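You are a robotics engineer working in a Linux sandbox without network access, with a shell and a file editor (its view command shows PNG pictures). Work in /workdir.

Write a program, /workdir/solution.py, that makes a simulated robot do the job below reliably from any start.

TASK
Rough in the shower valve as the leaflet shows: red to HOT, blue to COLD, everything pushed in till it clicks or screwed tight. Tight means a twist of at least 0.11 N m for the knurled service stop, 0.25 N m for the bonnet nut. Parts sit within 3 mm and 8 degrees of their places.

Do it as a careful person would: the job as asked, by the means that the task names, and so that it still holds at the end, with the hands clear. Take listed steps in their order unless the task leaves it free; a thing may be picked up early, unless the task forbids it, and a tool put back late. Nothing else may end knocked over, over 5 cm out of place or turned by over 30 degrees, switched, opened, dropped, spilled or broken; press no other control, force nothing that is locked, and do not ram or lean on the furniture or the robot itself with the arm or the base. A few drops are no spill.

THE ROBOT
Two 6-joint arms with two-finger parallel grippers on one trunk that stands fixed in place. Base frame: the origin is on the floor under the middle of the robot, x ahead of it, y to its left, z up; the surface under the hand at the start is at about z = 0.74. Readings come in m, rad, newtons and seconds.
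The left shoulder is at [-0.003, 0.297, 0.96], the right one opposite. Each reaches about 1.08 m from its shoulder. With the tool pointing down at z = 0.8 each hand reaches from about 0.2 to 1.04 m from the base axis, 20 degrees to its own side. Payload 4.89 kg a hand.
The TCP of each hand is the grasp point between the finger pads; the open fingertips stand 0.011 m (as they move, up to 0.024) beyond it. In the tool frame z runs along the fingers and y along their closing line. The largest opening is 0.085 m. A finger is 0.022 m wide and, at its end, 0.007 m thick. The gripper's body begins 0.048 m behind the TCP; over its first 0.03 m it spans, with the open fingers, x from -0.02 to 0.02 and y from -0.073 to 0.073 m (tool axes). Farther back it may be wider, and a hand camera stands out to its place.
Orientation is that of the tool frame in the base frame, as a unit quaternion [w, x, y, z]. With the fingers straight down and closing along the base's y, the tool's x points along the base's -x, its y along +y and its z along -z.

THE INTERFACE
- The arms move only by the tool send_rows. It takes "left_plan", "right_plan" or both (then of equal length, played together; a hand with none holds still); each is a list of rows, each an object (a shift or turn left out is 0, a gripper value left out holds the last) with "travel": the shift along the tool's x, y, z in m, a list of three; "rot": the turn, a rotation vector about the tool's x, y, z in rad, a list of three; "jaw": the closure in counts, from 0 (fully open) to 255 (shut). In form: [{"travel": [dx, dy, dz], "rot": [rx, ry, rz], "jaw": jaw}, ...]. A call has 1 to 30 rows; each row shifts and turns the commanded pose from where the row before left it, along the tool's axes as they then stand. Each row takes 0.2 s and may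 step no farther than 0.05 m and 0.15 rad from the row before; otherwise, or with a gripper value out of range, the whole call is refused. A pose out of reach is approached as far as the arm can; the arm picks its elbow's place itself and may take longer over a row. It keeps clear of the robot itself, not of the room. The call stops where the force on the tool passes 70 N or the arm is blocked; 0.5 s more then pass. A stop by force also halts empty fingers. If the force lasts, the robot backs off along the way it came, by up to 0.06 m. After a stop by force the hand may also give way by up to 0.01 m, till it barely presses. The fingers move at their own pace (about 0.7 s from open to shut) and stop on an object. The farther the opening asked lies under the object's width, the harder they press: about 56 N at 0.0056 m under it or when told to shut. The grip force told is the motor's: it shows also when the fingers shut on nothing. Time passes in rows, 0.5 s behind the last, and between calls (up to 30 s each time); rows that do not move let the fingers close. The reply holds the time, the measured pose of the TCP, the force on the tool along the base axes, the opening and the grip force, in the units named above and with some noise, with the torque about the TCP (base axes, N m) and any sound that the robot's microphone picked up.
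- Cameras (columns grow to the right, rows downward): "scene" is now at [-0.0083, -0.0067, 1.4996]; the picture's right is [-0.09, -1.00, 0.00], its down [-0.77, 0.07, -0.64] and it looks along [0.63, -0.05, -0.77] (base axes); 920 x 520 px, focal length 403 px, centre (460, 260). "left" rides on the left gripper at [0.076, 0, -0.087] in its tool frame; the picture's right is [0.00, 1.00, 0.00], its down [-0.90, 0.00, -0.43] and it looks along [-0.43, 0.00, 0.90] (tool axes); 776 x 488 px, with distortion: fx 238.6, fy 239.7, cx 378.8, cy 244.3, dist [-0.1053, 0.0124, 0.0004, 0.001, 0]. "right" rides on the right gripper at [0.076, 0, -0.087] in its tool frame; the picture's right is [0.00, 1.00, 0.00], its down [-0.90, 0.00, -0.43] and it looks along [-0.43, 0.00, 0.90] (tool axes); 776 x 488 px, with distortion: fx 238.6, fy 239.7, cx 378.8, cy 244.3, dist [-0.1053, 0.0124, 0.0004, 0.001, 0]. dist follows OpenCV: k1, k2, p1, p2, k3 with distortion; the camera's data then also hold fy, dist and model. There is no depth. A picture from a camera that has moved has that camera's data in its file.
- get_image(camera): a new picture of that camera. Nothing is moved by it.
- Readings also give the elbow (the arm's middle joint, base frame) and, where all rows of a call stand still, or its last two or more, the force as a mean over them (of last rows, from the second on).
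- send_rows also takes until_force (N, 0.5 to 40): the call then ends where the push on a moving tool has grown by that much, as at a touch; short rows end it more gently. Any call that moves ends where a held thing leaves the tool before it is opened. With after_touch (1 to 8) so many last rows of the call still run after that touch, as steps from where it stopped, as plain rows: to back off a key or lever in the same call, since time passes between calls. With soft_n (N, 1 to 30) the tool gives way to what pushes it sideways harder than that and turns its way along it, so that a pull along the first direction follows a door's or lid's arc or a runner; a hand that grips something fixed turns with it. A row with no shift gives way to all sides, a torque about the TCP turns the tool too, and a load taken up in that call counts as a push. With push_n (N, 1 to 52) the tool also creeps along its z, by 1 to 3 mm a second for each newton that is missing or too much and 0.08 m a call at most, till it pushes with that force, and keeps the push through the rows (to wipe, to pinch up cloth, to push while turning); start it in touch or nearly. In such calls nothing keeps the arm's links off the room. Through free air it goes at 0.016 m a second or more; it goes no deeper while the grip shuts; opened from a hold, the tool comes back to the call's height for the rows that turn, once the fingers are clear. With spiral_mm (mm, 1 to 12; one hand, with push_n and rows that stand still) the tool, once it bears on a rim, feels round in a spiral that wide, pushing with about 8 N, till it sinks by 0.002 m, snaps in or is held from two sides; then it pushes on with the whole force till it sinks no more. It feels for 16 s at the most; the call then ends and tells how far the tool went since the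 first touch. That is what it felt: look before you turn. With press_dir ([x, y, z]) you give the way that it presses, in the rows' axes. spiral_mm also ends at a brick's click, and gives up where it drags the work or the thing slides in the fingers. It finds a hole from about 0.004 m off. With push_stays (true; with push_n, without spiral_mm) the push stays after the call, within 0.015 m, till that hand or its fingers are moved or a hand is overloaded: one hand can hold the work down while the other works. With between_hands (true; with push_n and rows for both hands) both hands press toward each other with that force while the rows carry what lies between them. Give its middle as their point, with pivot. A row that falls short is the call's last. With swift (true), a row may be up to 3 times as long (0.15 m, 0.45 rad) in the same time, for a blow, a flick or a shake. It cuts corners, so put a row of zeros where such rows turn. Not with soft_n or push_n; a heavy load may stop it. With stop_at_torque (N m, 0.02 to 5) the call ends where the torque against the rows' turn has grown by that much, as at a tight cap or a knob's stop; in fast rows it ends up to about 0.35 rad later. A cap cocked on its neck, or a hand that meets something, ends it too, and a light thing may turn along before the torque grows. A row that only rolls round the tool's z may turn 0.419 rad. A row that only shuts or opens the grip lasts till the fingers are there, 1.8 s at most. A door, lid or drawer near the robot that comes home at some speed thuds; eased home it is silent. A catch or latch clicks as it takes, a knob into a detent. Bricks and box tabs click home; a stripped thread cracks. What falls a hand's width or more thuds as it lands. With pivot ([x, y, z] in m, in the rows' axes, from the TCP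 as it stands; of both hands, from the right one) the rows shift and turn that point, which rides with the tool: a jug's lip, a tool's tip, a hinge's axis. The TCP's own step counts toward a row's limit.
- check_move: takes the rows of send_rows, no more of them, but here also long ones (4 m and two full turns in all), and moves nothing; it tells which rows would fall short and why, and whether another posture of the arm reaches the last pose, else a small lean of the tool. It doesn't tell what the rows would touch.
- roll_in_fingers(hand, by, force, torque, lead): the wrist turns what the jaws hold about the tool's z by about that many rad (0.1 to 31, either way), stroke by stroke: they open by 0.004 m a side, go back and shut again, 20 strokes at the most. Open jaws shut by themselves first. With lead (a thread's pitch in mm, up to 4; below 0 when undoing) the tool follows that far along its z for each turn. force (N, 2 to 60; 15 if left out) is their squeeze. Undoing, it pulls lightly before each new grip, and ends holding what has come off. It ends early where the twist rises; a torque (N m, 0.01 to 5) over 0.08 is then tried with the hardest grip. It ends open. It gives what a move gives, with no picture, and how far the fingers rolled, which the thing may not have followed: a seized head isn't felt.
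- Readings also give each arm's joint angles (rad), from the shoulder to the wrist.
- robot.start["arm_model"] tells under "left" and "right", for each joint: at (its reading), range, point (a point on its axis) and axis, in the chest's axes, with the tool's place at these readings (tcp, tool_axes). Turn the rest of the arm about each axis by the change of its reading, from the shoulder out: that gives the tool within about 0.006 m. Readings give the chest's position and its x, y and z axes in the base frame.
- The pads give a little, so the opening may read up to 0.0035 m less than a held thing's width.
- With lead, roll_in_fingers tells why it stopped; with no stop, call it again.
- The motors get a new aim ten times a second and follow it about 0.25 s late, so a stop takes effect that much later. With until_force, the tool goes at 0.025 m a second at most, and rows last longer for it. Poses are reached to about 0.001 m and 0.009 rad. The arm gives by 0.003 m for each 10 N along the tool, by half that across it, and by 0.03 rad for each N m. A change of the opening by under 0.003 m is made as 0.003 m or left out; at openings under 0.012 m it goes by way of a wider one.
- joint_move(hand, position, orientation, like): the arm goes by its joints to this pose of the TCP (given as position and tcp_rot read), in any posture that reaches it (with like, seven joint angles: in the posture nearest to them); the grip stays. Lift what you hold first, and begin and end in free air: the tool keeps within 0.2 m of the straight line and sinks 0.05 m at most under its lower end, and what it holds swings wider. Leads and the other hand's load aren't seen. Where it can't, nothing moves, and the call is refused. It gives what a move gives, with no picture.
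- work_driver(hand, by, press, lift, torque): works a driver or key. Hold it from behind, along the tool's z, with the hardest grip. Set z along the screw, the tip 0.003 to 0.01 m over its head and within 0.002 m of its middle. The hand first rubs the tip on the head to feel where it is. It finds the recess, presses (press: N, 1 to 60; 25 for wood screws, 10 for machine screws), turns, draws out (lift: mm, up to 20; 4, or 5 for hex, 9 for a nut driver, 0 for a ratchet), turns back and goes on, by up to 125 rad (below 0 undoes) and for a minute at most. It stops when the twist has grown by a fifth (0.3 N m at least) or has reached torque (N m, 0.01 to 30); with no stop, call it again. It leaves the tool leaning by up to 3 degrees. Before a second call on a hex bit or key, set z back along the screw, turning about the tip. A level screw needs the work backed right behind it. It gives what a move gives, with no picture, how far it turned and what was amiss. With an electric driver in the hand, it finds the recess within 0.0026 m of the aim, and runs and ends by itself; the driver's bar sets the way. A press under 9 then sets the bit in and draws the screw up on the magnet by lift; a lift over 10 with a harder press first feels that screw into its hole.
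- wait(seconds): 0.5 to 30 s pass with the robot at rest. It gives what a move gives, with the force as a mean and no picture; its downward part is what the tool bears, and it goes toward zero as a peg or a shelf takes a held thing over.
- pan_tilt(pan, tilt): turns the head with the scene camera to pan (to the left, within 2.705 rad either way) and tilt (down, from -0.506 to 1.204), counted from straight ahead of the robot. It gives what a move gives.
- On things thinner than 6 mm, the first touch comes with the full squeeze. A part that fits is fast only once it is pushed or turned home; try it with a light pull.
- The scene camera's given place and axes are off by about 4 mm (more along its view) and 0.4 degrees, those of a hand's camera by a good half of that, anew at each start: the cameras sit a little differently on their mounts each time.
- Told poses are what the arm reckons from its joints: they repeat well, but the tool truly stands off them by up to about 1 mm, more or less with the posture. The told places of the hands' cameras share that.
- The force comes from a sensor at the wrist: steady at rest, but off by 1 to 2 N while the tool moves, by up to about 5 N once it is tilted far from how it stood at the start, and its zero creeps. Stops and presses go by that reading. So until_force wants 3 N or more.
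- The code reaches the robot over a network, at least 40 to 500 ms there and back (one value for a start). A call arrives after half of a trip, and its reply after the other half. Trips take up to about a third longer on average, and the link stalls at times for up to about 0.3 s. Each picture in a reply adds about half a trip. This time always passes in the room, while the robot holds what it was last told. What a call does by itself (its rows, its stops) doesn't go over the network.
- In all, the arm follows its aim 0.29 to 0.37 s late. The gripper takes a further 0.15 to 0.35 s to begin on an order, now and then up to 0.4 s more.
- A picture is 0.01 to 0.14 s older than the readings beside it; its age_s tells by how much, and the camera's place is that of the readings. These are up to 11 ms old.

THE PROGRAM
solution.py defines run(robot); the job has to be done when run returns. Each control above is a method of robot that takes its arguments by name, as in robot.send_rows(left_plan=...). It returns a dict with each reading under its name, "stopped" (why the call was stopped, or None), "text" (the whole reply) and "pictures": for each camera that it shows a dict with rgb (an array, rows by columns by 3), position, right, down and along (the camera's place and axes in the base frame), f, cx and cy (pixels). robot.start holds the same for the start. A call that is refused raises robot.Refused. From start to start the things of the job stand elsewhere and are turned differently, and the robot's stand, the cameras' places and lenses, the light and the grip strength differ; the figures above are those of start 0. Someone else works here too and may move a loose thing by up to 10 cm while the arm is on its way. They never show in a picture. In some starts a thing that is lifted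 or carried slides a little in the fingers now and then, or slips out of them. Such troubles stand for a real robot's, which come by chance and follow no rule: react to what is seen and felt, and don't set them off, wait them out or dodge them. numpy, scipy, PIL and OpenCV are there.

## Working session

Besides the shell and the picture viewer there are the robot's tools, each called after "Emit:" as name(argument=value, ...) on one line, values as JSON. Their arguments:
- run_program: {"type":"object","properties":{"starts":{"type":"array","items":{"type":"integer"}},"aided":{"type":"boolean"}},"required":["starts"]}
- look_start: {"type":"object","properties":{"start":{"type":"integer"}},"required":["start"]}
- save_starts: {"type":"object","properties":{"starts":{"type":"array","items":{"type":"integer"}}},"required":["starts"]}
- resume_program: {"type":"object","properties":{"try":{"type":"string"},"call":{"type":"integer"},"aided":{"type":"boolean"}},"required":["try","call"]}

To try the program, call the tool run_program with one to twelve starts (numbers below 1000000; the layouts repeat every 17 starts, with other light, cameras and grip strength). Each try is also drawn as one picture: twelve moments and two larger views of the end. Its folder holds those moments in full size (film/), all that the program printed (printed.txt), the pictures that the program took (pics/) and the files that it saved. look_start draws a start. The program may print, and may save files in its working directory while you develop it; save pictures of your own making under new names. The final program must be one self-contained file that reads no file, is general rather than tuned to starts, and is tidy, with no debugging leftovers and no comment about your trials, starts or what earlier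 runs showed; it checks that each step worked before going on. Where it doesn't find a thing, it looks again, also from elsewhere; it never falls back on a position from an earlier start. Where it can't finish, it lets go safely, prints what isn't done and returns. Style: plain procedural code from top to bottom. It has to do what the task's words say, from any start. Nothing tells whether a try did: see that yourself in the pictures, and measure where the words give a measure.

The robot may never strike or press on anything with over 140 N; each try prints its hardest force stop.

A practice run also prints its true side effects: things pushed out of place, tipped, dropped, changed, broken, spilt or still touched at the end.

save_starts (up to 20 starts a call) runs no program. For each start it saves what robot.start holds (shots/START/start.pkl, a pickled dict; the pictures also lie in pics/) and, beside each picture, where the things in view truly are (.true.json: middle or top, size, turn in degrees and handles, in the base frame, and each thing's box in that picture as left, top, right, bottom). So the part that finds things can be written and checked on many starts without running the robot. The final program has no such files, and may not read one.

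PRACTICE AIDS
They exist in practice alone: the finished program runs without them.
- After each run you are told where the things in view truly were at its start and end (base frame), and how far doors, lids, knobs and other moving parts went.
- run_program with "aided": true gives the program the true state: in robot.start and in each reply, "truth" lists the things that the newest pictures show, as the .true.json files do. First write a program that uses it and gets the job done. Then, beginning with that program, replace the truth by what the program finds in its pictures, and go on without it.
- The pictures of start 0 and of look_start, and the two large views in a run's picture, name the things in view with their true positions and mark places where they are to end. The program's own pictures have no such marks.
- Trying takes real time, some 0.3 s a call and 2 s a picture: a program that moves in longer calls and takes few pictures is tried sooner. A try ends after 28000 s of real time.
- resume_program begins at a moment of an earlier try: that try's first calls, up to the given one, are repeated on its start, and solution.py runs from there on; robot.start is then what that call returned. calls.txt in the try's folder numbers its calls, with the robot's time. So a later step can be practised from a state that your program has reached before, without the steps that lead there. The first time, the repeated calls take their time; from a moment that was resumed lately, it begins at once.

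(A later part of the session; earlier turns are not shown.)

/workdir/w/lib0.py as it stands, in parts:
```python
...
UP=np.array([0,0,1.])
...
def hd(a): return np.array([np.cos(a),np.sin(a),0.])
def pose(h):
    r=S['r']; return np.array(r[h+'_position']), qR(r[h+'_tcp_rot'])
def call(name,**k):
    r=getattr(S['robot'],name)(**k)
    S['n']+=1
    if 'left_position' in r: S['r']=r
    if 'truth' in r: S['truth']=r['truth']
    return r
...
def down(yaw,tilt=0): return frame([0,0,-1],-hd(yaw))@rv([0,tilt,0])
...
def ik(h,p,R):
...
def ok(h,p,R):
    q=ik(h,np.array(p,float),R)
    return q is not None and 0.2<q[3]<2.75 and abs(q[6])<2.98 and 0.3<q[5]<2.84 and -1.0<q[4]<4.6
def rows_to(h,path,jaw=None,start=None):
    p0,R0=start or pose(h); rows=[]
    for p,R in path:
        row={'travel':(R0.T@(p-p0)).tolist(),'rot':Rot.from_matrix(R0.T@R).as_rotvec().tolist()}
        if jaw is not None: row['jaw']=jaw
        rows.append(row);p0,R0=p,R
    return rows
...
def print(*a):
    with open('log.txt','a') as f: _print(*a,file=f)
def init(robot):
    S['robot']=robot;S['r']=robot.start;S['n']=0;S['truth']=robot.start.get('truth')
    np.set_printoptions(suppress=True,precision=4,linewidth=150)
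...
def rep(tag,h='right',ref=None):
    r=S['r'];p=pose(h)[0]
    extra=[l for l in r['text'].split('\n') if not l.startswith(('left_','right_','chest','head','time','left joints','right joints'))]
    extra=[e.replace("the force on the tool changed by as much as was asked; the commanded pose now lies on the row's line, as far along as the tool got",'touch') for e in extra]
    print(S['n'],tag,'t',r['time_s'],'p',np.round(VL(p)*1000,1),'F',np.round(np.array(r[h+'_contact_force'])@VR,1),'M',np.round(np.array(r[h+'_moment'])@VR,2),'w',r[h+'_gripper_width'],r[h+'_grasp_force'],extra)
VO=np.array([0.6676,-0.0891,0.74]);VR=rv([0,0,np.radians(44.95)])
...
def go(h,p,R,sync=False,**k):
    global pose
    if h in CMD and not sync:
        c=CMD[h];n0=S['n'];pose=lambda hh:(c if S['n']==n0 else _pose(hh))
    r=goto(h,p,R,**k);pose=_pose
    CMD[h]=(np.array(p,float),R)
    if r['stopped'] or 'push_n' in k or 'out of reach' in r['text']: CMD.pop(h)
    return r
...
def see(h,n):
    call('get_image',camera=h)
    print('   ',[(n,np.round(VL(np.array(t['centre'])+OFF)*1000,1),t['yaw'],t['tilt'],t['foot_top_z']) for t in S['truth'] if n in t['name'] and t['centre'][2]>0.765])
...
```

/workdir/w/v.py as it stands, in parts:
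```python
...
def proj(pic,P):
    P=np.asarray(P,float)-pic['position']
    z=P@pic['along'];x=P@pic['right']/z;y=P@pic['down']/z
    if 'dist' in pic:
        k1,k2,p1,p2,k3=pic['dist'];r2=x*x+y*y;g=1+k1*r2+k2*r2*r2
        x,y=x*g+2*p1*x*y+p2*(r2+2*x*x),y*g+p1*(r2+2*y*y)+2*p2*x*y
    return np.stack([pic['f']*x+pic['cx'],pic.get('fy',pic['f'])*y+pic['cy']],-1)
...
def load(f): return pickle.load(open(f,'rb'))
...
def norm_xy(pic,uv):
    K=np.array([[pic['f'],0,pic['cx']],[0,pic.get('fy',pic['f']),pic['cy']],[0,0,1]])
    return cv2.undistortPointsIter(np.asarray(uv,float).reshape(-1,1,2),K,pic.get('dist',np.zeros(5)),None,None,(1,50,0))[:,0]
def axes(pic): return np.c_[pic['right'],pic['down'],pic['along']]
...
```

Emit:
resume_program(try="007_start0", call=34, aided=true)

```text
start 0: the program crashed; ended at 320 s after 89 calls; force stops 0; side effects: none; picture: runs/009_start0/film.png
truly, at the start (base frame, m): valve cartridge middle [0.81, -0.219, 0.78], turned -3.0 degrees; red supply tail middle [0.709, 0.124, 0.748], turned 157.0 degrees; red test cap middle [0.756, 0.225, 0.752], turned 102.0 degrees; knurled service stop middle [0.379, -0.323, 0.751], turned -46.0 degrees; blue supply tail middle [0.538, -0.214, 0.748], turned -77.0 degrees; blue test cap middle [0.396, -0.219, 0.752], turned -21.0 degrees; knurled service stop middle [0.502, -0.314, 0.751], turned 16.0 degrees; copper riser middle [0.576, -0.4, 0.748], turned 45.0 degrees; blanking plug middle [0.413, -0.119, 0.752], turned -111.0 degrees; bonnet nut middle [0.631, 0.062, 0.748], turned -56.0 degrees; limit ring middle [0.487, -0.089, 0.748], turned -177.0 degrees; plaster guard middle [0.909, -0.064, 0.768], turned 120.0 degrees; drilled block middle [0.598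, -0.3, 0.75], turned -135.0 degrees; leaflet middle [0.86, -0.393, 0.873], turned -139.0 degrees
truly, at the end (base frame, m): valve cartridge middle [0.667, -0.087, 0.82], turned -135.0 degrees; red supply tail middle [0.709, 0.124, 0.748], turned 157.0 degrees; red test cap middle [0.756, 0.225, 0.752], turned 102.0 degrees; knurled service stop middle [0.379, -0.323, 0.751], turned -46.0 degrees; blue supply tail middle [0.538, -0.214, 0.748], turned -77.0 degrees; blue test cap middle [0.396, -0.219, 0.752], turned -21.0 degrees; knurled service stop middle [0.626, -0.131, 0.809], turned 171.0 degrees; copper riser middle [0.576, -0.4, 0.748], turned 45.0 degrees; blanking plug middle [0.413, -0.119, 0.752], turned -111.0 degrees; bonnet nut middle [0.668, -0.088, 0.818], turned -55.0 degrees; limit ring middle [0.668, -0.088, 0.842], turned -176.0 degrees; plaster guard middle [0.909, -0.064, 0.768], turned 120.0 degrees; drilled block middle [0.598, -0.3, 0.75], turned -135.0 degrees; leaflet middle [0.86, -0.393, 0.873], turned -139.0 degrees
Traceback (most recent call last):
  File "solution.py", line 162, in run
    q=upright('guard',[0.909,-0.064,0.768],0.04,0.055,100,R,R);steps(h,q,R,-UP,30,2,42);relax(h,R,0.06);see(h,'guard')
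  File "solution.py", line 147, in upright
    pg,Rg=pick(h,c+UP*tipz-R[:,2]*0.022,R,w)
          ~~~~^^^^^^^^^^^^^^^^^^^^^^^^^^^^^^
  File "solution.py", line 120, in pick
    assert ok(h,p,R),ik(h,p,R)
           ~~^^^^^^^
AssertionError: None
```

```bash
cd /workdir; D=$(ls -d runs/*|tail -1); cat $D/log.txt; ls $D/film
```

```text
7 shut t 138.7 p [   9.8 -191.8   67.2] F [ 0.1 -0.4  0.9] M [0.02 0.02 0.02] w 0.0236 55.5 []
    [('cart', array([ -1.4,   1.8, 120. ]), -135.0, 1, [0.82, 0.9])]
      6.0:4/1 6.0:8/2 6.0:12/2 7.2:14/3 9.8:14/2 11.4:14/2 11.8:16/3 12.5:20/3 14.1:21/3 16.1:21/3 18.5:20/2 19.8:21/4 21.8:20/3 23.5:20/2 25.6:21/2 27.4:20/2 29.8:20/2 31.9:21/2 34.2:21/3 36.5:21/2 36.9:23/2 37.0:26/3 37.0:31/4 37.0:35/5
38 end t 171.6 p [  0.1  -0.3 107.3] F [-3.1  4.1 35.2] M [ 0.08  0.3  -0.03] w 0.0236 55.6 []
    [('cart', array([-0. ,  1.8, 80. ]), -135.0, 1, [0.78, 0.86])]
      0.4:7/2 0.5:13/3 0.5:20/5 0.7:26/6 0.7:32/8 0.7:38/9 0.7:45/11 0.7:51/13 0.6:58/14
54 end t 190.2 p [  0.4  -0.1 142.9] F [-12.6   5.6  57.6] M [ 0.16  0.4  -0.01] w 0.0 45.9 []
    [('cart', array([-0. ,  1.8, 80. ]), -135.0, 0, [0.78, 0.86])]
61 shut t 200.2 p [ 80.3 132.2  26.6] F [ 0.4 -0.4  0.8] M [0.07 0.1  0.01] w 0.0539 55.1 []
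    [('nut', array([ 0.7, -0.3, 91. ]), -56.0, 0, [0.822, 0.839])]
66 nut t 210.3 p [  0.2  -0.1 101. ] F [-1.8  1.6  0.2] M [0.14 0.08 0.  ] w 0.0539 55.4 ['stopped in row 6 (right hand): touch']
67 roll t 284.2 p [ 0.5 -0.2 96.6] F [ 0.2 -0.6  0. ] M [0.08 0.04 0.  ] w 0.0673 0.1 ['fingers rolled: 17.925', 'strokes: 8', 'stopped: the twist at the wrist rose to the torque asked for']
    [('nut', array([-0. ,  0.4, 78. ]), -54.0, 0, [0.81, 0.827])]
70 twist t 288.1 p [ 0.6 -0.1 96.6] F [ 0.9 -0.8  0.1] M [ 0.11 -0.05  0.24] w 0.0533 55.0 []
71 twist t 289.6 p [ 0.7  0.  96.5] F [ 1.5 -0.6  0.3] M [0.08 0.03 0.3 ] w 0.0533 54.8 []
72 twist t 291.2 p [ 0.7  0.1 96.4] F [ 1.1 -0.2  1.3] M [0.36 0.52 0.4 ] w 0.0533 54.9 []
79 shut t 303.9 p [-129.2  127.8   27.3] F [ 0.4 -0.8  0.7] M [0.13 0.06 0.01] w 0.0239 55.7 []
    [('ring', array([ -0. ,   0.4, 131. ]), -176.0, 0, [0.863, 0.879])]
85 spiral t 315.3 p [  0.3  -0.1 121. ] F [-1.4  1.6  2.1] M [ 0.04  0.08 -0.01] w 0.0239 56.0 ['the right tool went since the first touch: [-0.0022, 0.0004, -0.0253]', 'heard: snap', 'stopped in row 3 (right hand): it sank and bears again, or is held from two sides; the commanded pose is now the measured one']
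86 goto err [  0.7   0.9 -10.7] [-0.0003 -0.0045  0.0073] 316.3
88 goto err [ -1.1  -0.1 -29. ] [-0.0071  0.0014  0.0054] 319.6
    [('ring', array([ -0. ,   0.4, 102. ]), -176.0, 0, [0.834, 0.85])]
00_0s.png
01_15s.png
02_25s.png
03_36s.png
04_121s.png
05_137s.png
06_144s.png
07_161s.png
08_180s.png
09_202s.png
10_300s.png
11_320s.png
```

```bash
cd /workdir
cat w/lib0.py > solution.py; cat >> solution.py <<'E'
def run(robot):
    init(robot);call('wait',seconds=0.5)
    h='left'
    for tq in (0.2,0.25,0.3,0.4,0.5):
        call('roll_in_fingers',hand=h,by=2,force=20,torque=tq,lead=1.5);rep(f'roll{tq}',h);see(h,'stop')
    go(h,pose(h)[0]+UP*0.1,pose(h)[1],sync=True)
    go(h,[0.55,0.3,0.95],down(0));p0,R0=pose(h)
    rng=np.random.default_rng(0);out=[]
    while len(out)<500:
        p=np.array([rng.uniform(0.2,0.6),rng.uniform(-0.3,0.8),rng.uniform(0.765,0.9)])
        R=down(rng.uniform(-3.1,3.1),rng.uniform(-1,1));q=ik(h,p,R)
        if q is None or abs(q[6])>2 or q[3]>2.85 or (q[3]<2.2 and (p-0.3*R[:,2])[0]>0.33):continue
        r=robot.check_move(left_plan=rows_to(h,[(p,R)]))
        out.append((p,R,q,r['text']))
    pickle.dump((p0,R0,out),open('cm.pkl','wb'));print({k:v for k,v in r.items() if k!='truth'})
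E
```

```text
(no output)
```

Emit:
resume_program(try="007_start0", call=33, aided=true)

```text
start 0: the program ran to its end; ended at 267 s after 513 calls; force stops 0; side effects: none; picture: runs/010_start0/film.png
truly, at the start (base frame, m): valve cartridge middle [0.81, -0.219, 0.78], turned -3.0 degrees; red supply tail middle [0.709, 0.124, 0.748], turned 157.0 degrees; red test cap middle [0.756, 0.225, 0.752], turned 102.0 degrees; knurled service stop middle [0.379, -0.323, 0.751], turned -46.0 degrees; blue supply tail middle [0.538, -0.214, 0.748], turned -77.0 degrees; blue test cap middle [0.396, -0.219, 0.752], turned -21.0 degrees; knurled service stop middle [0.502, -0.314, 0.751], turned 16.0 degrees; copper riser middle [0.576, -0.4, 0.748], turned 45.0 degrees; blanking plug middle [0.413, -0.119, 0.752], turned -111.0 degrees; bonnet nut middle [0.631, 0.062, 0.748], turned -56.0 degrees; limit ring middle [0.487, -0.089, 0.748], turned -177.0 degrees; plaster guard middle [0.909, -0.064, 0.768], turned 120.0 degrees; drilled block middle [0.598, -0.3, 0.75], turned -135.0 degrees; leaflet middle [0.86, -0.393, 0.873], turned -139.0 degrees
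truly, at the end (base frame, m): valve cartridge middle [0.81, -0.219, 0.78], turned -3.0 degrees; red supply tail middle [0.709, 0.124, 0.748], turned 157.0 degrees; red test cap middle [0.756, 0.225, 0.752], turned 102.0 degrees; knurled service stop middle [0.379, -0.323, 0.751], turned -46.0 degrees; blue supply tail middle [0.538, -0.214, 0.748], turned -77.0 degrees; blue test cap middle [0.396, -0.219, 0.752], turned -21.0 degrees; knurled service stop middle [0.626, -0.131, 0.809], turned 168.0 degrees; copper riser middle [0.576, -0.4, 0.748], turned 45.0 degrees; blanking plug middle [0.413, -0.119, 0.752], turned -111.0 degrees; bonnet nut middle [0.631, 0.062, 0.748], turned -56.0 degrees; limit ring middle [0.487, -0.089, 0.748], turned -177.0 degrees; plaster guard middle [0.909, -0.064, 0.768], turned 120.0 degrees
```

```bash
cd /workdir; D=$(ls -d runs/*|tail -1); cat $D/log.txt; cat > w/cm.py <<E
import pickle,re,collections,numpy as np
from lib0 import hd,UP
np.set_printoptions(suppress=True,precision=2,linewidth=150)
p0,R0,out=pickle.load(open('/workdir/$D/cm.pkl','rb'))
if __name__=='__main__':
  for t,n in collections.Counter(re.sub(r'[-\d.]+','#',o[3]) for o in out).most_common(8): print(n,t[:330])
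E
cd w; python3 cm.py
```

```text
2 roll0.2 t 134.6 p [-59.    0.   95.8] F [-0.8 -0.9  0.1] M [ 0.12 -0.12  0.  ] w 0.0319 0.1 ['fingers rolled: 0.017', 'strokes: 2', 'stopped: the twist at the wrist rose to the torque asked for']
    [('stop', array([-60.1,  -0.3,  69. ]), 164.0, 0, [0.794, 0.823])]
4 roll0.25 t 146.9 p [-59.1  -0.2  95.9] F [-0.2 -0.4  0.1] M [ 0.05 -0.04  0.01] w 0.0319 0.2 ['fingers rolled: 0.017', 'strokes: 2', 'stopped: the twist at the wrist rose to the torque asked for']
    [('stop', array([-60.1,  -0.3,  69. ]), 164.0, 0, [0.794, 0.823])]
6 roll0.3 t 159.3 p [-59.2  -0.3  96.1] F [ 0.1 -0.6 -0.3] M [0.07 0.03 0.  ] w 0.0319 0.1 ['fingers rolled: 0.0', 'strokes: 2', 'stopped: the twist at the wrist rose to the torque asked for']
    [('stop', array([-60.1,  -0.3,  69. ]), 164.0, 0, [0.794, 0.823])]
8 roll0.4 t 172.3 p [-59.2  -0.3  96.1] F [-0.3 -0.7  1.3] M [ 0.09 -0.05  0.01] w 0.0325 0.0 ['fingers rolled: 0.122', 'strokes: 2', 'stopped: the twist at the wrist rose to the torque asked for']
    [('stop', array([-60.1,  -0.3,  69. ]), 167.0, 0, [0.794, 0.823])]
10 roll0.5 t 185.4 p [-59.1  -0.2  96.2] F [ 0.5 -0.8  0.3] M [ 0.09  0.08 -0.01] w 0.0325 0.1 ['fingers rolled: 0.157', 'strokes: 2', 'stopped: the twist at the wrist rose to the torque asked for']
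    [('stop', array([-60.1,  -0.3,  69. ]), 168.0, 0, [0.794, 0.823])]
{'stopped': None, 'text': 'every row is in reach', 'every row is in reach': '', 'pictures': {}}
446 every row is in reach
30 left hand would fall short: row # (row #: the arm would meet the robot's body; short by # m and # rad; no clear posture reaches the last pose from here; it does with the tool turned by [#, #, #] rad about the base axes)
18 left hand would fall short: row # (row #: the arm would meet the other arm; short by # m and # rad; no clear posture reaches the last pose from here; it does with the tool turned by [#, #, #] rad about the base axes)
3 left hand would fall short: row # (row #: the arm would meet the other arm; short by # m and # rad; no clear posture reaches the last pose from here)
2 left hand would fall short: row # (row #: joint # at its end (# is at the shoulder); short by # m and # rad; another posture of the arm reaches the last pose)
1 left hand would fall short: row # (row #: the arm would meet the robot's body; short by # m and # rad; another posture of the arm reaches the last pose)
```

```bash
cd /workdir/w; cat > cm2.py <<'E'
from cm import *
L=[]
for p,R,q,t in out:
    if 'other arm' in t or 'joint' in t: continue
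    er=hd(-q[0]);phi=q[1]+q[3]-q[4];P=p-0.242*R[:,2];W=P-0.1*(np.cos(phi)*er-np.sin(phi)*UP);W0=W+0.127*np.cross(UP,er)
    cam=p+R@[0.076,0,-0.1];B=np.array([0.06,0.42]);d=lambda X:np.linalg.norm(X[:2]-B)
    L.append(('body' in t,q[3],min(d(P),d(W),d(W0),d(cam),d(p)),*p[[0,2]],*P[[0,2]],*W[[0,2]],W0[0],*cam[[0,2]],q[4],q[5]))
L=np.array(L);print('   bad q4 dB px pz Px Pz Wx Wz W0x camx camz q5 q6');b=L[:,0]>0
print(L[b&(L[:,3]>0.24)]);print(L[b,3].round(2))
for name,rule in dict(a=(L[:,3]<0.25)|(L[:,2]<0.21)|((np.minimum(L[:,8],L[:,10])<0.28)&(L[:,9]<0.91))|((L[:,11]<0.26)&(L[:,12]<0.85)),b=(L[:,3]<0.25)|(L[:,2]<0.16)|((np.minimum(L[:,8],L[:,10])<0.28)&(L[:,9]<0.91))|((L[:,11]<0.26)&(L[:,12]<0.85))).items():
    print(name,(rule&b).sum(),b.sum(),(rule&~b).sum(),(~b).sum())
print(np.sort(L[~b,2])[:10],np.sort(L[~b,1])[-10:])
E
python3 cm2.py
```

```text
   bad q4 dB px pz Px Pz Wx Wz W0x camx camz q5 q6
[[1.   2.85 0.12 0.28 0.84 0.11 0.97 0.05 0.95 0.14 0.25 0.96 3.56 2.52]
 [1.   2.8  0.14 0.34 0.83 0.21 0.99 0.13 0.96 0.19 0.25 0.84 3.57 2.36]
 [1.   2.8  0.14 0.42 0.85 0.27 1.   0.24 0.92 0.12 0.32 0.85 4.37 1.19]
 [1.   2.8  0.12 0.29 0.78 0.32 1.02 0.24 1.03 0.16 0.25 0.89 2.52 1.55]
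 [1.   2.85 0.1  0.3  0.83 0.23 1.06 0.14 1.03 0.16 0.2  0.9  2.92 1.57]
 [1.   2.83 0.12 0.39 0.79 0.29 0.97 0.21 0.91 0.18 0.31 0.81 4.26 1.99]
 [1.   2.82 0.07 0.29 0.83 0.23 1.05 0.21 1.08 0.08 0.3  0.95 1.9  1.25]
 [1.   2.67 0.07 0.24 0.89 0.27 1.12 0.18 1.14 0.13 0.21 1.   1.71 1.48]
 [1.   2.81 0.12 0.25 0.88 0.1  1.05 0.04 1.03 0.13 0.23 1.   2.82 2.37]
 [1.   2.76 0.16 0.27 0.86 0.2  1.04 0.2  0.99 0.07 0.21 0.89 3.62 1.3 ]
 [1.   2.83 0.13 0.34 0.82 0.3  0.99 0.24 0.92 0.15 0.31 0.83 4.24 1.9 ]
 [1.   1.82 0.5  0.25 0.77 0.09 0.95 0.07 0.92 0.19 0.13 0.8  2.95 2.22]
 [1.   2.77 0.15 0.35 0.82 0.17 0.97 0.18 0.94 0.05 0.23 0.82 3.53 0.71]
 [1.   2.82 0.13 0.33 0.8  0.31 0.94 0.21 0.95 0.19 0.33 0.92 3.32 0.63]
 [1.   2.73 0.08 0.27 0.87 0.24 1.06 0.21 1.11 0.09 0.27 0.99 1.43 1.26]
 [1.   2.83 0.1  0.4  0.85 0.27 1.04 0.23 1.04 0.12 0.29 0.88 2.64 0.96]
 [1.   2.81 0.11 0.34 0.85 0.26 1.07 0.22 1.05 0.11 0.24 0.91 2.79 1.28]
 [1.   2.8  0.12 0.33 0.81 0.31 1.05 0.21 1.04 0.18 0.28 0.9  2.74 1.68]
 [1.   2.83 0.12 0.45 0.87 0.26 1.   0.21 0.92 0.18 0.34 0.86 4.56 1.68]
 [1.   2.79 0.12 0.26 0.79 0.31 0.99 0.23 1.04 0.17 0.25 0.92 2.14 1.18]
 [1.   2.   0.44 0.3  0.77 0.14 0.95 0.1  0.93 0.22 0.18 0.79 2.92 2.26]
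 [1.   2.8  0.14 0.25 0.79 0.09 0.97 0.13 1.   0.01 0.13 0.82 2.67 0.88]
 [1.   2.68 0.1  0.33 0.9  0.2  1.07 0.2  1.12 0.07 0.32 1.02 1.5  0.98]]
[0.28 0.2  0.2  0.34 0.42 0.29 0.3  0.39 0.29 0.24 0.24 0.25 0.27 0.34 0.24 0.25 0.21 0.35 0.33 0.27 0.4  0.23 0.34 0.33 0.45 0.26 0.3  0.25 0.2
 0.22 0.33]
a 31 31 205 446
b 31 31 162 446
[0.06 0.06 0.07 0.09 0.09 0.1  0.1  0.12 0.12 0.12] [2.75 2.75 2.76 2.76 2.76 2.76 2.76 2.76 2.77 2.77]
```

```bash
cd /workdir
cd w; cat > roof.py <<'E'
from v import *
import json
def lp(f):
    p={k:(np.array(v) if isinstance(v,list) else v) for k,v in json.load(open(f+'.json')).items()};p['rgb']=cv2.imread(f+'.png')[...,::-1].copy();return p
def tri(L):
    A=np.zeros((3,3));b=np.zeros(3);E=[]
    for pic,uv in L:
        d=axes(pic)@[*norm_xy(pic,uv)[0],1];d/=np.linalg.norm(d);Q=np.eye(3)-np.outer(d,d);A+=Q;b+=Q@pic['position']
    X=np.linalg.solve(A,b);return X,max(np.linalg.norm(proj(p,X)-uv) for p,uv in L)
if __name__=='__main__':
  P=[lp('../runs/002_start0/pics/%03d_left'%i) for i in(5,7,9,12)]
  R=Rot.from_rotvec([0,0,np.radians(-139+180)]).as_matrix()
  for L in ([(0,173,66),(1,1007-776,51),(2,103,560-488)],[(0,587,68),(2,667,559-488),(3,1303-776,531-488)],[(0,226,318),(1,1064-776,382)],[(0,529,320),(3,1252-776,867-488)]):
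    X,e=tri([(P[i],np.array([x,y],float)) for i,x,y in L]);print((X-[0.86,-0.393,0.74])@R,e)
  VR=Rot.from_rotvec([0,0,np.pi/4]).as_matrix();VO=np.array([0.668,-0.088,0.74])
  best=[]
  g=lambda p:np.log(p['rgb'][...,0].astype(np.float32)+10)
  for v0 in np.arange(-1.0,-0.4,0.02):
    for sl in np.arange(0,1.3,0.1):
      U,Z=np.meshgrid(np.linspace(-0.7,0.5,200),np.linspace(0.1,0.7,50));X=VO+np.stack([U,v0+sl*Z,Z],-1)@VR.T
      im=[];ok=True
      for p in (P[0],P[1],P[3]):
        uv=proj(p,X).astype(np.float32);c=cv2.remap(p['rgb'],uv[...,0],uv[...,1],1).astype(float);ok=ok&(c[...,0]>1.5*c[...,1]+3)&((X-p['position'])@p['along']>0.1);im.append(c[...,0])
      if ok.sum()>800: best.append((np.corrcoef([i[ok] for i in im]).mean(),v0,sl))
  print(np.array(sorted(best)[-4:]))
E
python3 roof.py
```

```text
[ 0.2089 -0.0571  0.2666] 1.1315293107352191
[-0.2112 -0.0517  0.2679] 1.190962199103828
[0.2108 0.0954 0.0033] 0.5301479818146443
[-0.2144  0.097   0.0025] 1.3834018423583843
[[ 0.438  -0.78    0.4   ]
 [ 0.4403 -0.88    0.8   ]
 [ 0.4555 -0.9     0.9   ]
 [ 0.4725 -0.92    1.    ]]/workdir/w/roof.py:23: RuntimeWarning: overflow encountered in cast
  uv=proj(p,X).astype(np.float32);c=cv2.remap(p['rgb'],uv[...,0],uv[...,1],1).astype(float);ok=ok&(c[...,0]>1.5*c[...,1]+3)&((X-p['position'])@p['along']>0.1);im.append(c[...,0])
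```

```bash
cd /workdir
mkdir -p src; cat > src/1_base.py <<'E'
"""Roughs in a shower valve, step by step as its leaflet shows.

The head camera finds the valve and the leaflet. Each hand camera then measures
the valve and its own mount, and looks over the bench for the parts. Every part
is measured from near by, gripped, looked at in the fingers, fitted by feel and
checked.

Poses are 4 x 4 matrices in metres. Shapes are listed in millimetres.
The valve's frame stands on the bench under the bore: x to HOT, y to the labels.
A part's z runs along its axis, from the end that goes on first.
"""
import itertools
import math

import cv2
import numpy as np
from scipy.optimize import least_squares
from scipy.spatial import cKDTree
from scipy.spatial.transform import Rotation

MM = 0.001
DEG = math.pi / 180
BENCH = 0.74
X, Y, Z = np.eye(3)
HANDS = ("left", "right")
SIDE = {"left": 1, "right": -1}
OTHER = {"left": "right", "right": "left"}

# Outlines of turned shapes: (along the axis, radius, paint of the face that leads there).
PROFILES = {
    "stop": [(0, 0, ""), (0, 5, "brass"), (1, 6, "brass"), (13, 6, "brass"), (13, 11, "steel"),
             (29, 11, "steel"), (29, 0, "steel")],
    "cartridge": [(0, 0, ""), (0, 18, "white"), (41, 18, "white"), (41, 12, "white"), (54, 12, "white"),
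                  (54, 5, "white"), (80, 5, "brass"), (80, 0, "brass")],
    "nut": [(13, 12.7, ""), (13, 23, "bore"), (0, 23, "bore"), (0, 27, "brass"), (17, 27, "brass"),
            (17, 12.7, "brass"), (13, 12.7, "bore")],
    "ring": [(1, 5.2, ""), (0, 6.5, "green"), (0, 12, "green"), (16, 12, "green"), (16, 6.5, "green"),
             (15, 5.2, "green"), (1, 5.2, "dark")],
    "tail": [(0, 0, ""), (0, 5.3, "brass"), (1, 6.3, "brass"), (16, 6.3, "brass"), (16, 8, "own"),
             (19.5, 8, "own"), (27, 8, "copper"), (105.5, 8, "own"), (106, 0, "own")],
    "cap": [(18, 0, ""), (18, 8.3, "dark"), (2, 8.3, "dark"), (0, 10, "white"), (0, 12.4, "white"),
            (5, 12.4, "white"), (26, 12.4, "own"), (28, 10.4, "own"), (28, 0, "own")],
    "plug": [(0, 0, ""), (0, 5.3, "brass"), (1, 6.3, "brass"), (16, 6.3, "brass"), (16, 12, "orange"),
             (39, 12, "orange"), (40, 11, "orange"), (40, 0, "orange")],
    "riser": [(0, 0, ""), (0, 5.3, "brass"), (1, 6.3, "brass"), (16, 6.3, "brass"), (16, 7.9, "copper"),
              (103, 7.9, "copper"), (113, 1.5, "copper"), (113, 0, "copper")],
    "guard": [(0, 0, ""), (0, 45, "black"), (2, 45, "black"), (2, 32, "black"), (19.5, 32, "black"),
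              (19.5, 19, "black"), (56.5, 19, "black"), (56.5, 0, "black")],
}

# grips: places on the axis for the pads; width: the opening that holds it there;
# bare: the fingertips keep this far from the first end of a standing part;
# travel: from where it first meets the valve to where it rests; screw: how far it is then screwed down.
KINDS = {
    "stop": dict(stands=False, grips=[24.5], width=21.2, bare=15, travel=9, screw=4, twist=0.24),
    "cartridge": dict(stands=True, grips=[50], width=23.6, bare=43, travel=37, screw=0),
    "nut": dict(stands=True, grips=[11], width=53.6, bare=3.5, travel=19, screw=4.5, twist=0.42),
    "ring": dict(stands=True, grips=[11], width=23.8, bare=3.5, travel=26, screw=0),
    "tail": dict(stands=False, grips=[48, 36, 62], width=15.4, bare=20, travel=16, screw=0),
    "cap": dict(stands=False, grips=[15], width=23.9, bare=6, travel=18, screw=0),
    "plug": dict(stands=False, grips=[32], width=23.2, bare=20, travel=16, screw=0),
    "riser": dict(stands=False, grips=[48, 36, 62], width=15.2, bare=20, travel=16, screw=0),
    "guard": dict(stands=True, grips=[44], width=37.5, bare=30, travel=16, screw=0),
}

# The leaflet's order: name, kind, own paint, and the part's first end and axis when it is home.
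STEPS = [
    ("service stop at COLD", "stop", None, (-60, 0, 54), Z),
    ("service stop at HOT", "stop", None, (60, 0, 54), Z),
    ("valve cartridge", "cartridge", None, (0, 0, 40), Z),
    ("bonnet nut", "nut", None, (0, 0, 70), Z),
    ("limit ring", "ring", None, (0, 0, 94), Z),
    ("red supply tail", "tail", "red", (86, 0, 42), X),
    ("blue supply tail", "tail", "blue", (-86, 0, 42), -X),
    ("blue test cap", "cap", "blue", (-174, 0, 42), -X),
    ("red test cap", "cap", "red", (174, 0, 42), X),
    ("blanking plug", "plug", None, (0, 40, 42), Y),
    ("copper riser", "riser", None, (0, -40, 42), -Y),
    ("plaster guard", "guard", None, (0, 0, 70), Z),
]

# What is known at present: the robot, its last readings and aims, the valve, the parts, the other things.
now = {}


# ---------------------------------------------------------------- poses and shapes

def unit(v):
    v = np.asarray(v, float)
    return v / (np.linalg.norm(v, axis=-1, keepdims=True) + 1e-12)


def level(angle):
    return np.array([math.cos(angle), math.sin(angle), 0.0])


def heading_of(v):
    return math.atan2(v[1], v[0])


def turn(rotvec):
    return cv2.Rodrigues(np.asarray(rotvec, float))[0]


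def rotvec_of(axes):
    return Rotation.from_matrix(axes).as_rotvec()


def pose(place=(0, 0, 0), axes=np.eye(3)):
    T = np.eye(4)
    T[:3, :3], T[:3, 3] = axes, place
    return T


def inverse(T):
    return pose(-T[:3, 3] @ T[:3, :3], T[:3, :3].T)


def shifted(T, by):
    return pose(T[:3, 3] + by, T[:3, :3])


def rolled(T, angle):
    return T @ pose(axes=turn(angle * Z))


def placed(T, points):
    return np.asarray(points) @ T[:3, :3].T + T[:3, 3]


def axes_along(z, y):
    z = unit(z)
    x = unit(np.cross(y, z))
    return np.column_stack([x, np.cross(z, x), z])


def pointing_down(heading, tilt=0.0):
    """Tool axes with the camera behind; a positive tilt swings the fingers toward the heading."""
    return axes_along(math.sin(tilt) * level(heading) - math.cos(tilt) * Z, level(heading + 90 * DEG))


def lean_of(T):
    return math.acos(min(1.0, -T[2, 2]))


def turned(profile, origin=(0, 0, 0), axis=Z, own=None):
    """The cone faces of a turned shape, a row each: origin, axis, start, radius, their changes, paint."""
    return np.array([[*np.multiply(origin, MM), *axis, s0 * MM, r0 * MM, (s1 - s0 or 0.01) * MM, (r1 - r0) * MM,
                      PAINT[own if paint == "own" else paint]]
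                     for (s0, r0, _), (s1, r1, paint) in zip(profile, profile[1:])])


def valve_faces():
    faces = [turned([(18, 22.6, ""), (77, 22.6, "brass"), (77, 20, "brass"), (75.5, 18.4, "brass"),
                     (40, 18.4, "bore"), (40, 0, "bore")])]
    for x in (-60, 60):
        faces.append(turned([(18, 12.5, ""), (67, 12.5, "brass"), (67, 8, "brass"), (65.5, 6.4, "brass"),
                             (52, 6.4, "bore"), (52, 0, "bore")], (x, 0, 0)))
    for axis, end in ((X, 102), (-X, 102), (Y, 56), (-Y, 56)):
        faces.append(turned([(20, 11, ""), (end - 22, 11, "brass"), (end - 22, 13.4, "brass"),
                             (end - 3, 13.4, "brass"), (end - 3, 12.6, "brass"), (end, 12.6, "cream"),
                             (end, 8.3, "cream"), (end - 1.7, 6.5, "cream"), (end - 17, 6.5, "bore"),
                             (end - 17, 0, "bore")], (0, 0, 42), axis))
    return np.vstack(faces)


def skin(faces, step=3 * MM):
    """Points all over a turned shape."""
    points = []
    for face in faces:
        s0, r0, ds, dr = face[6:10]
        frame = pose(face[:3], axes_along(face[3:6], (1, 1, 1)))
        for k in np.linspace(0, 1, int(math.hypot(ds, dr) / step) + 2):
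            r = r0 + k * dr
            a = np.linspace(0, 2 * math.pi, int(2 * math.pi * r / step) + 1, endpoint=False)
            points.append(placed(frame, np.column_stack([r * np.cos(a), r * np.sin(a), 0 * a + s0 + k * ds])))
    return np.vstack(points)


def sheet(corner, side_a, side_b, step):
    """Points all over a rectangle that is given in millimetres."""
    a, b = (np.linspace(0, 1, int(np.linalg.norm(side) / step) + 2)[:, None] * side for side in (side_a, side_b))
    return (corner + a[:, None] + b[None]).reshape(-1, 3) * MM


def new_part(name, kind, own, home, axis):
    faces = turned(PROFILES[kind], own=own)
    return dict(KINDS[kind], name=name, kind=kind, own=own, faces=faces, skin=skin(faces),
                length=max(p[0] for p in PROFILES[kind]) * MM, radius=max(p[1] for p in PROFILES[kind]) * MM,
                home=pose(np.multiply(home, MM), axes_along(axis, -Y if axis[2] else Z)),
                pose=None, on_valve=False, done=False)


def middle(part, T):
    return placed(T, Z * part["length"] / 2)


def lies(T):
    return abs(T[2, 2]) < 0.7


def resting(part, place, heading, way):
    """The part on the bench with its middle over place: upright (way 1), lying (0) or upside down (-1)."""
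    axes = axes_along(way * Z, level(heading)) if way else axes_along(level(heading), Z)
    height = part["length"] / 2 if way else part["radius"] - 0.3 * MM
    return pose(np.array([place[0], place[1], BENCH + height]) - axes[:, 2] * part["length"] / 2, axes)

E
cat > src/2_arm.py <<'E'

# ---------------------------------------------------------------- the arms

def learn_arm(start):
    """Reads the links' lengths off the left arm's model; the right arm is its mirror image."""
    model = start["arm_model"]["left"]
    point = np.array(model["point"])
    length = np.linalg.norm(np.diff(np.vstack([point, model["tcp"]]), axis=0), axis=1)
    now["arm"] = dict(base=point[0] + start["chest position"], upper=length[2], fore=length[3], across=length[4],
                      wrist=length[5], tool=length[6], offset=(point[0] - point[5]) @ model["axis"][1])


def mirrored(hand, T):
    flip = np.array([1, SIDE[hand], 1, 1])
    return T * flip * flip[:, None]


def joints_for(hand, T):
    """The six joint angles for a tool pose, elbow up, as for the left arm; None if out of range."""
    arm = now["arm"]
    T = mirrored(hand, T)
    x, y, z = T[:3, :3].T
    p = T[:3, 3] - arm["tool"] * z - arm["base"]
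    away = math.hypot(p[0], p[1])
    if away < 0.19:
        return None
    swing = heading_of(p) + math.asin(arm["offset"] / away)
    out = level(swing)
    pitch = math.atan2(-z @ out, -z[2])
    link = math.cos(pitch) * out - math.sin(pitch) * Z
    p = p - arm["wrist"] * link
    cosine = ((p @ out) ** 2 + p[2] ** 2 - arm["upper"] ** 2 - arm["fore"] ** 2) / (2 * arm["upper"] * arm["fore"])
    if abs(cosine) > 1:
        return None
    elbow = math.acos(cosine)
    shoulder = math.atan2(p @ out, p[2]) - math.atan2(arm["fore"] * math.sin(elbow), arm["upper"] + arm["fore"] * cosine)
    return np.array([-swing, shoulder, elbow, shoulder + elbow - pitch, math.acos(-z @ level(swing + 90 * DEG)),
                     math.atan2(-link @ y, -link @ x)])


def arm_at(hand, q):
    """The tool pose at these joint angles, and the arm's corners from the shoulder to the wrist."""
    arm = now["arm"]
    out, side = level(-q[0]), level(90 * DEG - q[0])
    pitch = q[1] + q[2] - q[3]
    link = math.cos(pitch) * out - math.sin(pitch) * Z
    z = -math.sin(q[4]) * (math.sin(pitch) * out + math.cos(pitch) * Z) - math.cos(q[4]) * side
    elbow = arm["base"] + arm["upper"] * (math.sin(q[1]) * out + math.cos(q[1]) * Z)
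    end = elbow + arm["fore"] * (math.sin(q[1] + q[2]) * out + math.cos(q[1] + q[2]) * Z)
    aside = -arm["offset"] * side
    corners = np.array([arm["base"] + aside, elbow + aside, elbow, end, end + aside, end + aside + arm["wrist"] * link])
    T = rolled(pose(corners[-1] + arm["tool"] * z, np.column_stack([-link, np.cross(link, z), z])), -q[5])
    return mirrored(hand, T), corners * (1, SIDE[hand], 1)


def call(control, **arguments):
    reply = getattr(now["robot"], control)(**arguments)
    if "left_position" in reply:
        now["readings"] = reply
    now["snaps"] += any(line.startswith("heard") and ("snap" in line or "click" in line)
                        for line in reply["text"].splitlines())
    return reply


def tool(hand):
    w, x, y, z = now["readings"][hand + "_tcp_rot"]
    return pose(now["readings"][hand + "_position"], Rotation.from_quat([x, y, z, w]).as_matrix())


def force(hand):
    return np.array(now["readings"][hand + "_contact_force"])


def opening(hand):
    return now["readings"][hand + "_gripper_width"] / MM


def finger_reach(width):
    """How far the fingertips stand beyond the TCP at an opening, both in millimetres."""
    return float(np.interp(width, [0, 11, 25, 45, 65, 85], [23.5, 23.7, 23.1, 21.2, 17.0, 10.5]))


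def set_fingers(hand, width):
    jaw = int(np.clip(round((85.3 - width) / 0.335), 0, 255))
    call("send_rows", **{hand + "_plan": [{"jaw": jaw}]})


def between(A, B, step, spin=0.14):
    """Poses on the straight way from A (left out) to B."""
    shift, rotvec = B[:3, 3] - A[:3, 3], rotvec_of(A[:3, :3].T @ B[:3, :3])
    n = max(1, math.ceil(np.linalg.norm(shift) / step), math.ceil(np.linalg.norm(rotvec) / spin))
    return [pose(A[:3, 3] + shift * k / n, A[:3, :3] @ turn(rotvec * k / n)) for k in range(1, n + 1)]


def move(hand, way, step=0.045, **options):
    """Moves through the poses of way, and tells whether it got to their end."""
    poses = [now["aim"][hand]]
    for T in way:
        poses += between(poses[-1], T, step)
    changes = [inverse(A) @ B for A, B in zip(poses, poses[1:])]
    rows = [{"travel": D[:3, 3].tolist(), "rot": rotvec_of(D[:3, :3]).tolist()} for D in changes]
    for first in range(0, len(rows), 30):
        reply = call("send_rows", **{hand + "_plan": rows[first:first + 30]}, **options)
        if reply["stopped"] or "out of reach" in reply["text"]:
            now["aim"][hand] = tool(hand)
            return False
    now["aim"][hand] = poses[-1]
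    return True


def settle(hand, T, point=(0, 0, 0)):
    """In free air, trims the pose until the given point of the tool is where T wants it."""
    for _ in range(3):
        miss = placed(T, point) - placed(tool(hand), point)
        twist = rotvec_of(tool(hand)[:3, :3].T @ T[:3, :3])
        if np.linalg.norm(twist) > 0.013:
            now["aim"][hand] = tool(hand)
        elif abs(miss).max() > 0.65 * MM:
            now["aim"][hand] = shifted(T, -np.round(miss / MM) * MM)
        else:
            return
        move(hand, [T])

E
cat > src/3_plan.py <<'E'

# ---------------------------------------------------------------- free space and ways through it

def hand_balls(width):
    """Balls (x, y, z, radius) that fill the gripper, its camera and the wrist, in the tool's frame."""
    tip, pad = finger_reach(width), width / 2
    finger = [(x, pad + 3.5, tip - back, 3.5) for x in (-7.5, 0, 7.5) for back in (3.5, 10, 17)]
    for x in (-1, 1):
        finger += [(5 * x, pad + 8, tip - 27, 8), (6 * x, pad + 16, tip - 43, 13), (8 * x, pad + 23, tip - 55, 13),
                   (8 * x, pad / 2 + 42, -62, 15), (8 * x, 60, -85, 15)]
    finger.append((0, 20, -72, 24))
    body = [(0, 0, -100, 41), (0, 0, -140, 44), (0, 0, -190, 48), (0, 0, -255, 62), (50, 0, -112, 26), (81, 0, -98, 31)]
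    return np.vstack([finger, np.multiply(finger, (1, -1, 1, 1)), body]) * MM


def part_balls(part, grip):
    """Balls along a held part, in the tool's frame."""
    along = np.linspace(0, part["length"], int(part["length"] / 0.012) + 2)
    radii = [max(np.hypot(*part["skin"][abs(part["skin"][:, 2] - s) < 0.006, :2].T)) for s in along]
    return np.column_stack([placed(grip, along[:, None] * Z), radii])


def surroundings(hand, without=None):
    """A search tree over the surfaces of everything that is known to stand on the bench."""
    clouds = [placed(now["valve"][hand], now["valve skin"])]
    clouds += [placed(T, points) for T, points in now["things"].values()]
    clouds += [placed(part["pose"], part["skin"]) for part in now["parts"]
               if part is not without and part["pose"] is not None]
    return cKDTree(np.vstack(clouds))


def posture(hand, T):
    """The joint angles for T if they are well within range and keep off the robot, bench and roof; else None."""
    q = joints_for(hand, T)
    if q is None or not (0.22 < q[2] < 2.66 and -1 < q[3] < 4.6 and 0.4 < q[4] < 2.74 and abs(q[5]) < 2.98):
        return None
    corners = arm_at(hand, q)[1]
    wrist = corners[3:]
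    low = np.vstack([wrist - 0.04 * Z, placed(T, [(0, 0, 0), (0.081, 0, -0.098)])])
    under_roof = placed(inverse(now["valve"][hand]), corners) @ (0, 1, -0.9) > -0.80
    own_base = np.hypot(*(wrist - now["arm"]["base"] * (1, SIDE[hand], 1))[:, :2].T).min()
    links = np.vstack([wrist, low[-2:], (corners[2] + corners[3]) / 2])
    other_arm = np.linalg.norm(links[:, None] - now["parked arm"][OTHER[hand]], axis=2).min()
    if (own_base < 0.14 or other_arm < 0.17 or wrist[:, 2].min() < BENCH + 0.095 or not under_roof.all()
            or ((low[:, 0] < 0.25) & (low[:, 2] < 0.86)).any()):
        return None
    return q


def clearance(hand, T, q, balls, tree):
    """The least gap between the hand or wrist and the surroundings."""
    centres = np.vstack([placed(T, balls[:, :3]), arm_at(hand, q)[1][3:5]])
    radii = np.append(balls[:, 3], (0.065, 0.065))
    camera = placed(T, (0.081, 0, -0.098))[2] - 0.034 - BENCH
    return min((tree.query(centres, distance_upper_bound=0.09)[0] - radii).min(), camera, 0.025)


def strain(hand, poses, width, tree, gap):
    """How awkward it is to work in these poses; infinite if one is out of reach or leaves less than gap."""
    worst = 0.0
    balls = hand_balls(width)
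    for T in poses:
        q = posture(hand, T)
        room = -1 if q is None else clearance(hand, T, q, balls, tree)
        if room < gap:
            return math.inf
        worst = max(worst, 2 * max(0, 0.55 - q[2]) + 2 * max(0, q[2] - 2.5) + max(0, abs(q[5]) - 2.6)
                    + 0.03 * abs(q[5]) + 120 * max(0, 3 * gap - room))
    return worst


def raised(hand, T, height):
    """T lifted to a height, and drawn in or out as far as the arm needs for that."""
    out = unit((T[:3, 3] - now["arm"]["base"] * (1, SIDE[hand], 1)) * (1, 1, 0))
    rise = max(0.0, height - T[2, 3])
    for slope in (0, -0.2, 0.2, -0.5, 0.5):
        lifted = shifted(T, rise * (Z + slope * out))
        if posture(hand, lifted) is not None:
            return lifted
    return shifted(T, rise * Z)


def swing(hand, A, B):
    """Poses from A to B by way of the joints, which keeps the wrist within its range."""
    qa, qb = joints_for(hand, A), joints_for(hand, B)
    if qa is None or qb is None:
        return between(A, B, 0.03)
    n = max(1, math.ceil(abs(qb - qa).max() / 0.11), math.ceil(np.linalg.norm(B[:3, 3] - A[:3, 3]) / 0.03))
    way = [arm_at(hand, qa + (qb - qa) * k / n)[0] for k in range(1, n)]
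    for k, T in enumerate(way, 1):
        T[2, 3] = A[2, 3] + (B[2, 3] - A[2, 3]) * k / n
    return way + [B]


def way_to(hand, goal):
    """A clear way up, across and down to goal, or None."""
    start = now["aim"][hand]
    part, grip = now["held"][hand] or (None, None)
    tree = surroundings(hand, part)
    fingers = hand_balls(opening(hand))
    load = np.vstack([fingers, part_balls(part, grip)]) if part else fingers
    for height in BENCH + np.array([0.12, 0.15, 0.18, 0.21, 0.25, 0.30]):
        up, over = raised(hand, start, height), raised(hand, goal, height)
        across = swing(hand, up, over)
        checks = [(T, load, 0.012) for T in across[:-1]]
        checks += [(T, fingers, 0.0) for T in between(start, up, 0.02)[1:] + between(over, goal, 0.02)]
        for T, balls, gap in checks:
            near_end = min(np.linalg.norm(T[:3, 3] - end[:3, 3]) for end in (start, goal)) < 0.02
            q = joints_for(hand, T) if near_end else posture(hand, T)
            if q is None or clearance(hand, T, q, fingers if near_end else balls, tree) < (-0.002 if near_end else gap):
                break
        else:
            return [up] + across + [goal]
    return None


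def travel(hand, goal):
    """Takes the hand to goal round whatever stands on the bench, with the other arm out of the way."""
    park(OTHER[hand])
    way = way_to(hand, goal)
    if way is None:
        hub = pose(now["arm"]["base"] * (1, SIDE[hand], 1) + (0.42, -0.2 * SIDE[hand], 0.0), pointing_down(0))
        way = way_to(hand, hub)
        if way and move(hand, way):
            way = way_to(hand, goal)
    if way is None:
        raise RuntimeError("no clear way for the %s hand" % hand)
    if not move(hand, way):
        raise RuntimeError("the %s hand was stopped on its way" % hand)


def parking(hand):
    angle = 60 * DEG if hand == "left" else -10 * DEG
    return pose(now["arm"]["base"] * (1, SIDE[hand], 1) + 0.36 * level(angle) + 0.09 * Z, pointing_down(angle))


def park(hand):
    goal = parking(hand)
    if np.linalg.norm(tool(hand)[:3, 3] - goal[:3, 3]) > 0.02:
        up = raised(hand, now["aim"][hand], BENCH + 0.25)
        move(hand, way_to(hand, goal) or [up] + swing(hand, up, goal))


def viewpoints(hand, target, distance):
    """Free tool poses whose camera has target in clear view, each with the direction it looks in."""
    tree = surroundings(hand)
    sight = unit((-0.15, 0, 1))
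    found = []
    for heading, tilt in itertools.product(range(0, 360, 30), (0, -20, 20, -35, 35, -50)):
        axes = pointing_down(heading * DEG, tilt * DEG)
        T = pose(target - axes @ (np.array([0.076, 0, -0.087]) + distance * sight), axes)
        if T[2, 3] > BENCH + 0.055 and strain(hand, [T], opening(hand), tree, 0.012) < math.inf:
            found.append((T, axes @ sight))
    return found


def best_view(hand, target, distance):
    """The viewpoint that looks most nearly straight down on target, with its cost; None if there is none."""
    wrist = SIDE[hand] * now["readings"][hand + "_joint angles"][6]
    for farther in (0, 0.04, 0.09):
        views = [(math.acos(-sight[2]) + 0.04 * abs(joints_for(hand, T)[5] - wrist) + 3 * farther, T)
                 for T, sight in viewpoints(hand, target, distance + farther)]
        if views:
            return min(views, key=lambda view: view[0])
    return None


def varied_views(hand, target, distance, count):
    """Viewpoints that differ from each other as much as they can."""
    views = []
    for farther in (0, 0.05, 0.12):
        if len(views) < 3 * count:
            views += [T for T, sight in viewpoints(hand, target, distance + farther)
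                      if lean_of(T) < 40 * DEG or farther]
    chosen = sorted(views, key=lean_of)[:1]
    while views and len(chosen) < count:
        chosen.append(max(views, key=lambda T: min(np.linalg.norm(T[:3, :3] - C[:3, :3]) for C in chosen)))
    return sorted(chosen, key=lambda T: joints_for(hand, T)[5])

E
cat > w/dev_collect.py <<'E'
PAINT={n:i for i,n in enumerate("bench board brass cream red blue white copper orange green steel black bore dark".split())}
import pickle,time
def log(*a):
    with open('log.txt','a') as f: print(*a,file=f)
def run(robot):
    now.update(robot=robot,readings=robot.start,snaps=0,held=dict.fromkeys(HANDS),things={})
    learn_arm(robot.start);now['aim']={h:tool(h) for h in HANDS}
    now['parts']=[new_part(*s) for s in STEPS]
    now['parked arm']={}
    for h in HANDS:
        T,c=arm_at(h,joints_for(h,parking(h)));c=np.vstack([c,T[:3,3]])
        now['parked arm'][h]=np.vstack([np.linspace(a,b,5) for a,b in zip(c,c[1:])])
        up=tool(h);up[2,3]=max(up[2,3],1.05)
        log(move(h,[up]+swing(h,up,parking(h))));set_fingers(h,40)
    data=[]
    def snap(c,tag):
        r=call('get_image',camera=c);p=dict(r['pictures'][c]);p.update(tag=tag,cam=c,truth=r['truth'],tool=tool(c) if c in HANDS else None);data.append(p);return r['truth']
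    T=snap('scene','scene')
    for t in robot.start['truth']:
        if not any(t['name']==o['name'] and t['centre']==o['centre'] for o in T): T.append(t)
    b=[t for t in T if 'block' in t['name']][0];V=pose([*b['centre'][:2],BENCH],turn(Z*(b['yaw']+180)*DEG))@pose([0.2,0.1,0])
    now['valve']={h:V for h in HANDS};now['valve skin']=np.vstack([skin(valve_faces()),sheet((-110,-70,18),(220,0,0),(0,140,0),4)])
    l=[t for t in T if 'leaf' in t['name']]
    L=pose([*l[0]['centre'][:2],BENCH],turn(Z*(l[0]['yaw']+180)*DEG)) if l else V@pose([0,-0.29,0]);w=210 if l else 300
    now['things']['leaflet']=(L,sheet((-w,96,0),(2*w,0,0),(0,-150,266),10))
    left=list(T)
    for p in now['parts']:
        t=[t for t in left if (p['name'] if p['kind']!='stop' else 'stop') in t['name']]
        if t: left.remove(t[0]);p['pose']=resting(p,t[0]['centre'],(t[0]['yaw']-90)*DEG,int(p['stands']))
        else: log('missing',p['name'])
    todo=[('survey',placed(V,[u,v,0]),0.27) for u,v in((-0.27,-0.1),(-0.27,0.1),(0,0.13),(0,-0.13),(0.27,-0.1),(0.27,0.1))]+[(p['name'],middle(p,p['pose']),0.16) for p in now['parts'] if p['pose'] is not None]
    who=[min(HANDS,key=lambda h:(best_view(h,t,d) or [9])[0]+0.2*np.linalg.norm(t[:2]-[0.06,0.42*SIDE[h]])) for n,t,d in todo]
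    for h in HANDS:
        vs=varied_views(h,placed(V,[0,0,0.04]),0.17,4);log(h,len(vs),time.process_time())
        for n,t,d in [('valve',v,0) for v in vs]+[x for x,w in zip(todo,who) if w==h]:
            try:
                G=t if n=='valve' else best_view(h,t,d)[1]
                travel(h,G);snap(h,n);log(h,n,round(lean_of(G),2),np.round((tool(h)-G)[:3,3]/MM,1),now['readings']['time_s'])
            except Exception as e: log('FAIL',h,n,repr(e),now['readings']['text'][-200:])
    for p in data: p['rgb']=cv2.imencode('.png',p['rgb'])[1]
    pickle.dump(dict(V=V,pics=data,truth=T),open('data.pkl','wb'));log('cpu',time.process_time())
E
cat src/1_base.py src/2_arm.py src/3_plan.py w/dev_collect.py > solution.py; df -h /workdir | tail -1
```

```text
/dev/vda        252G  1.6G   80G   2% /
```

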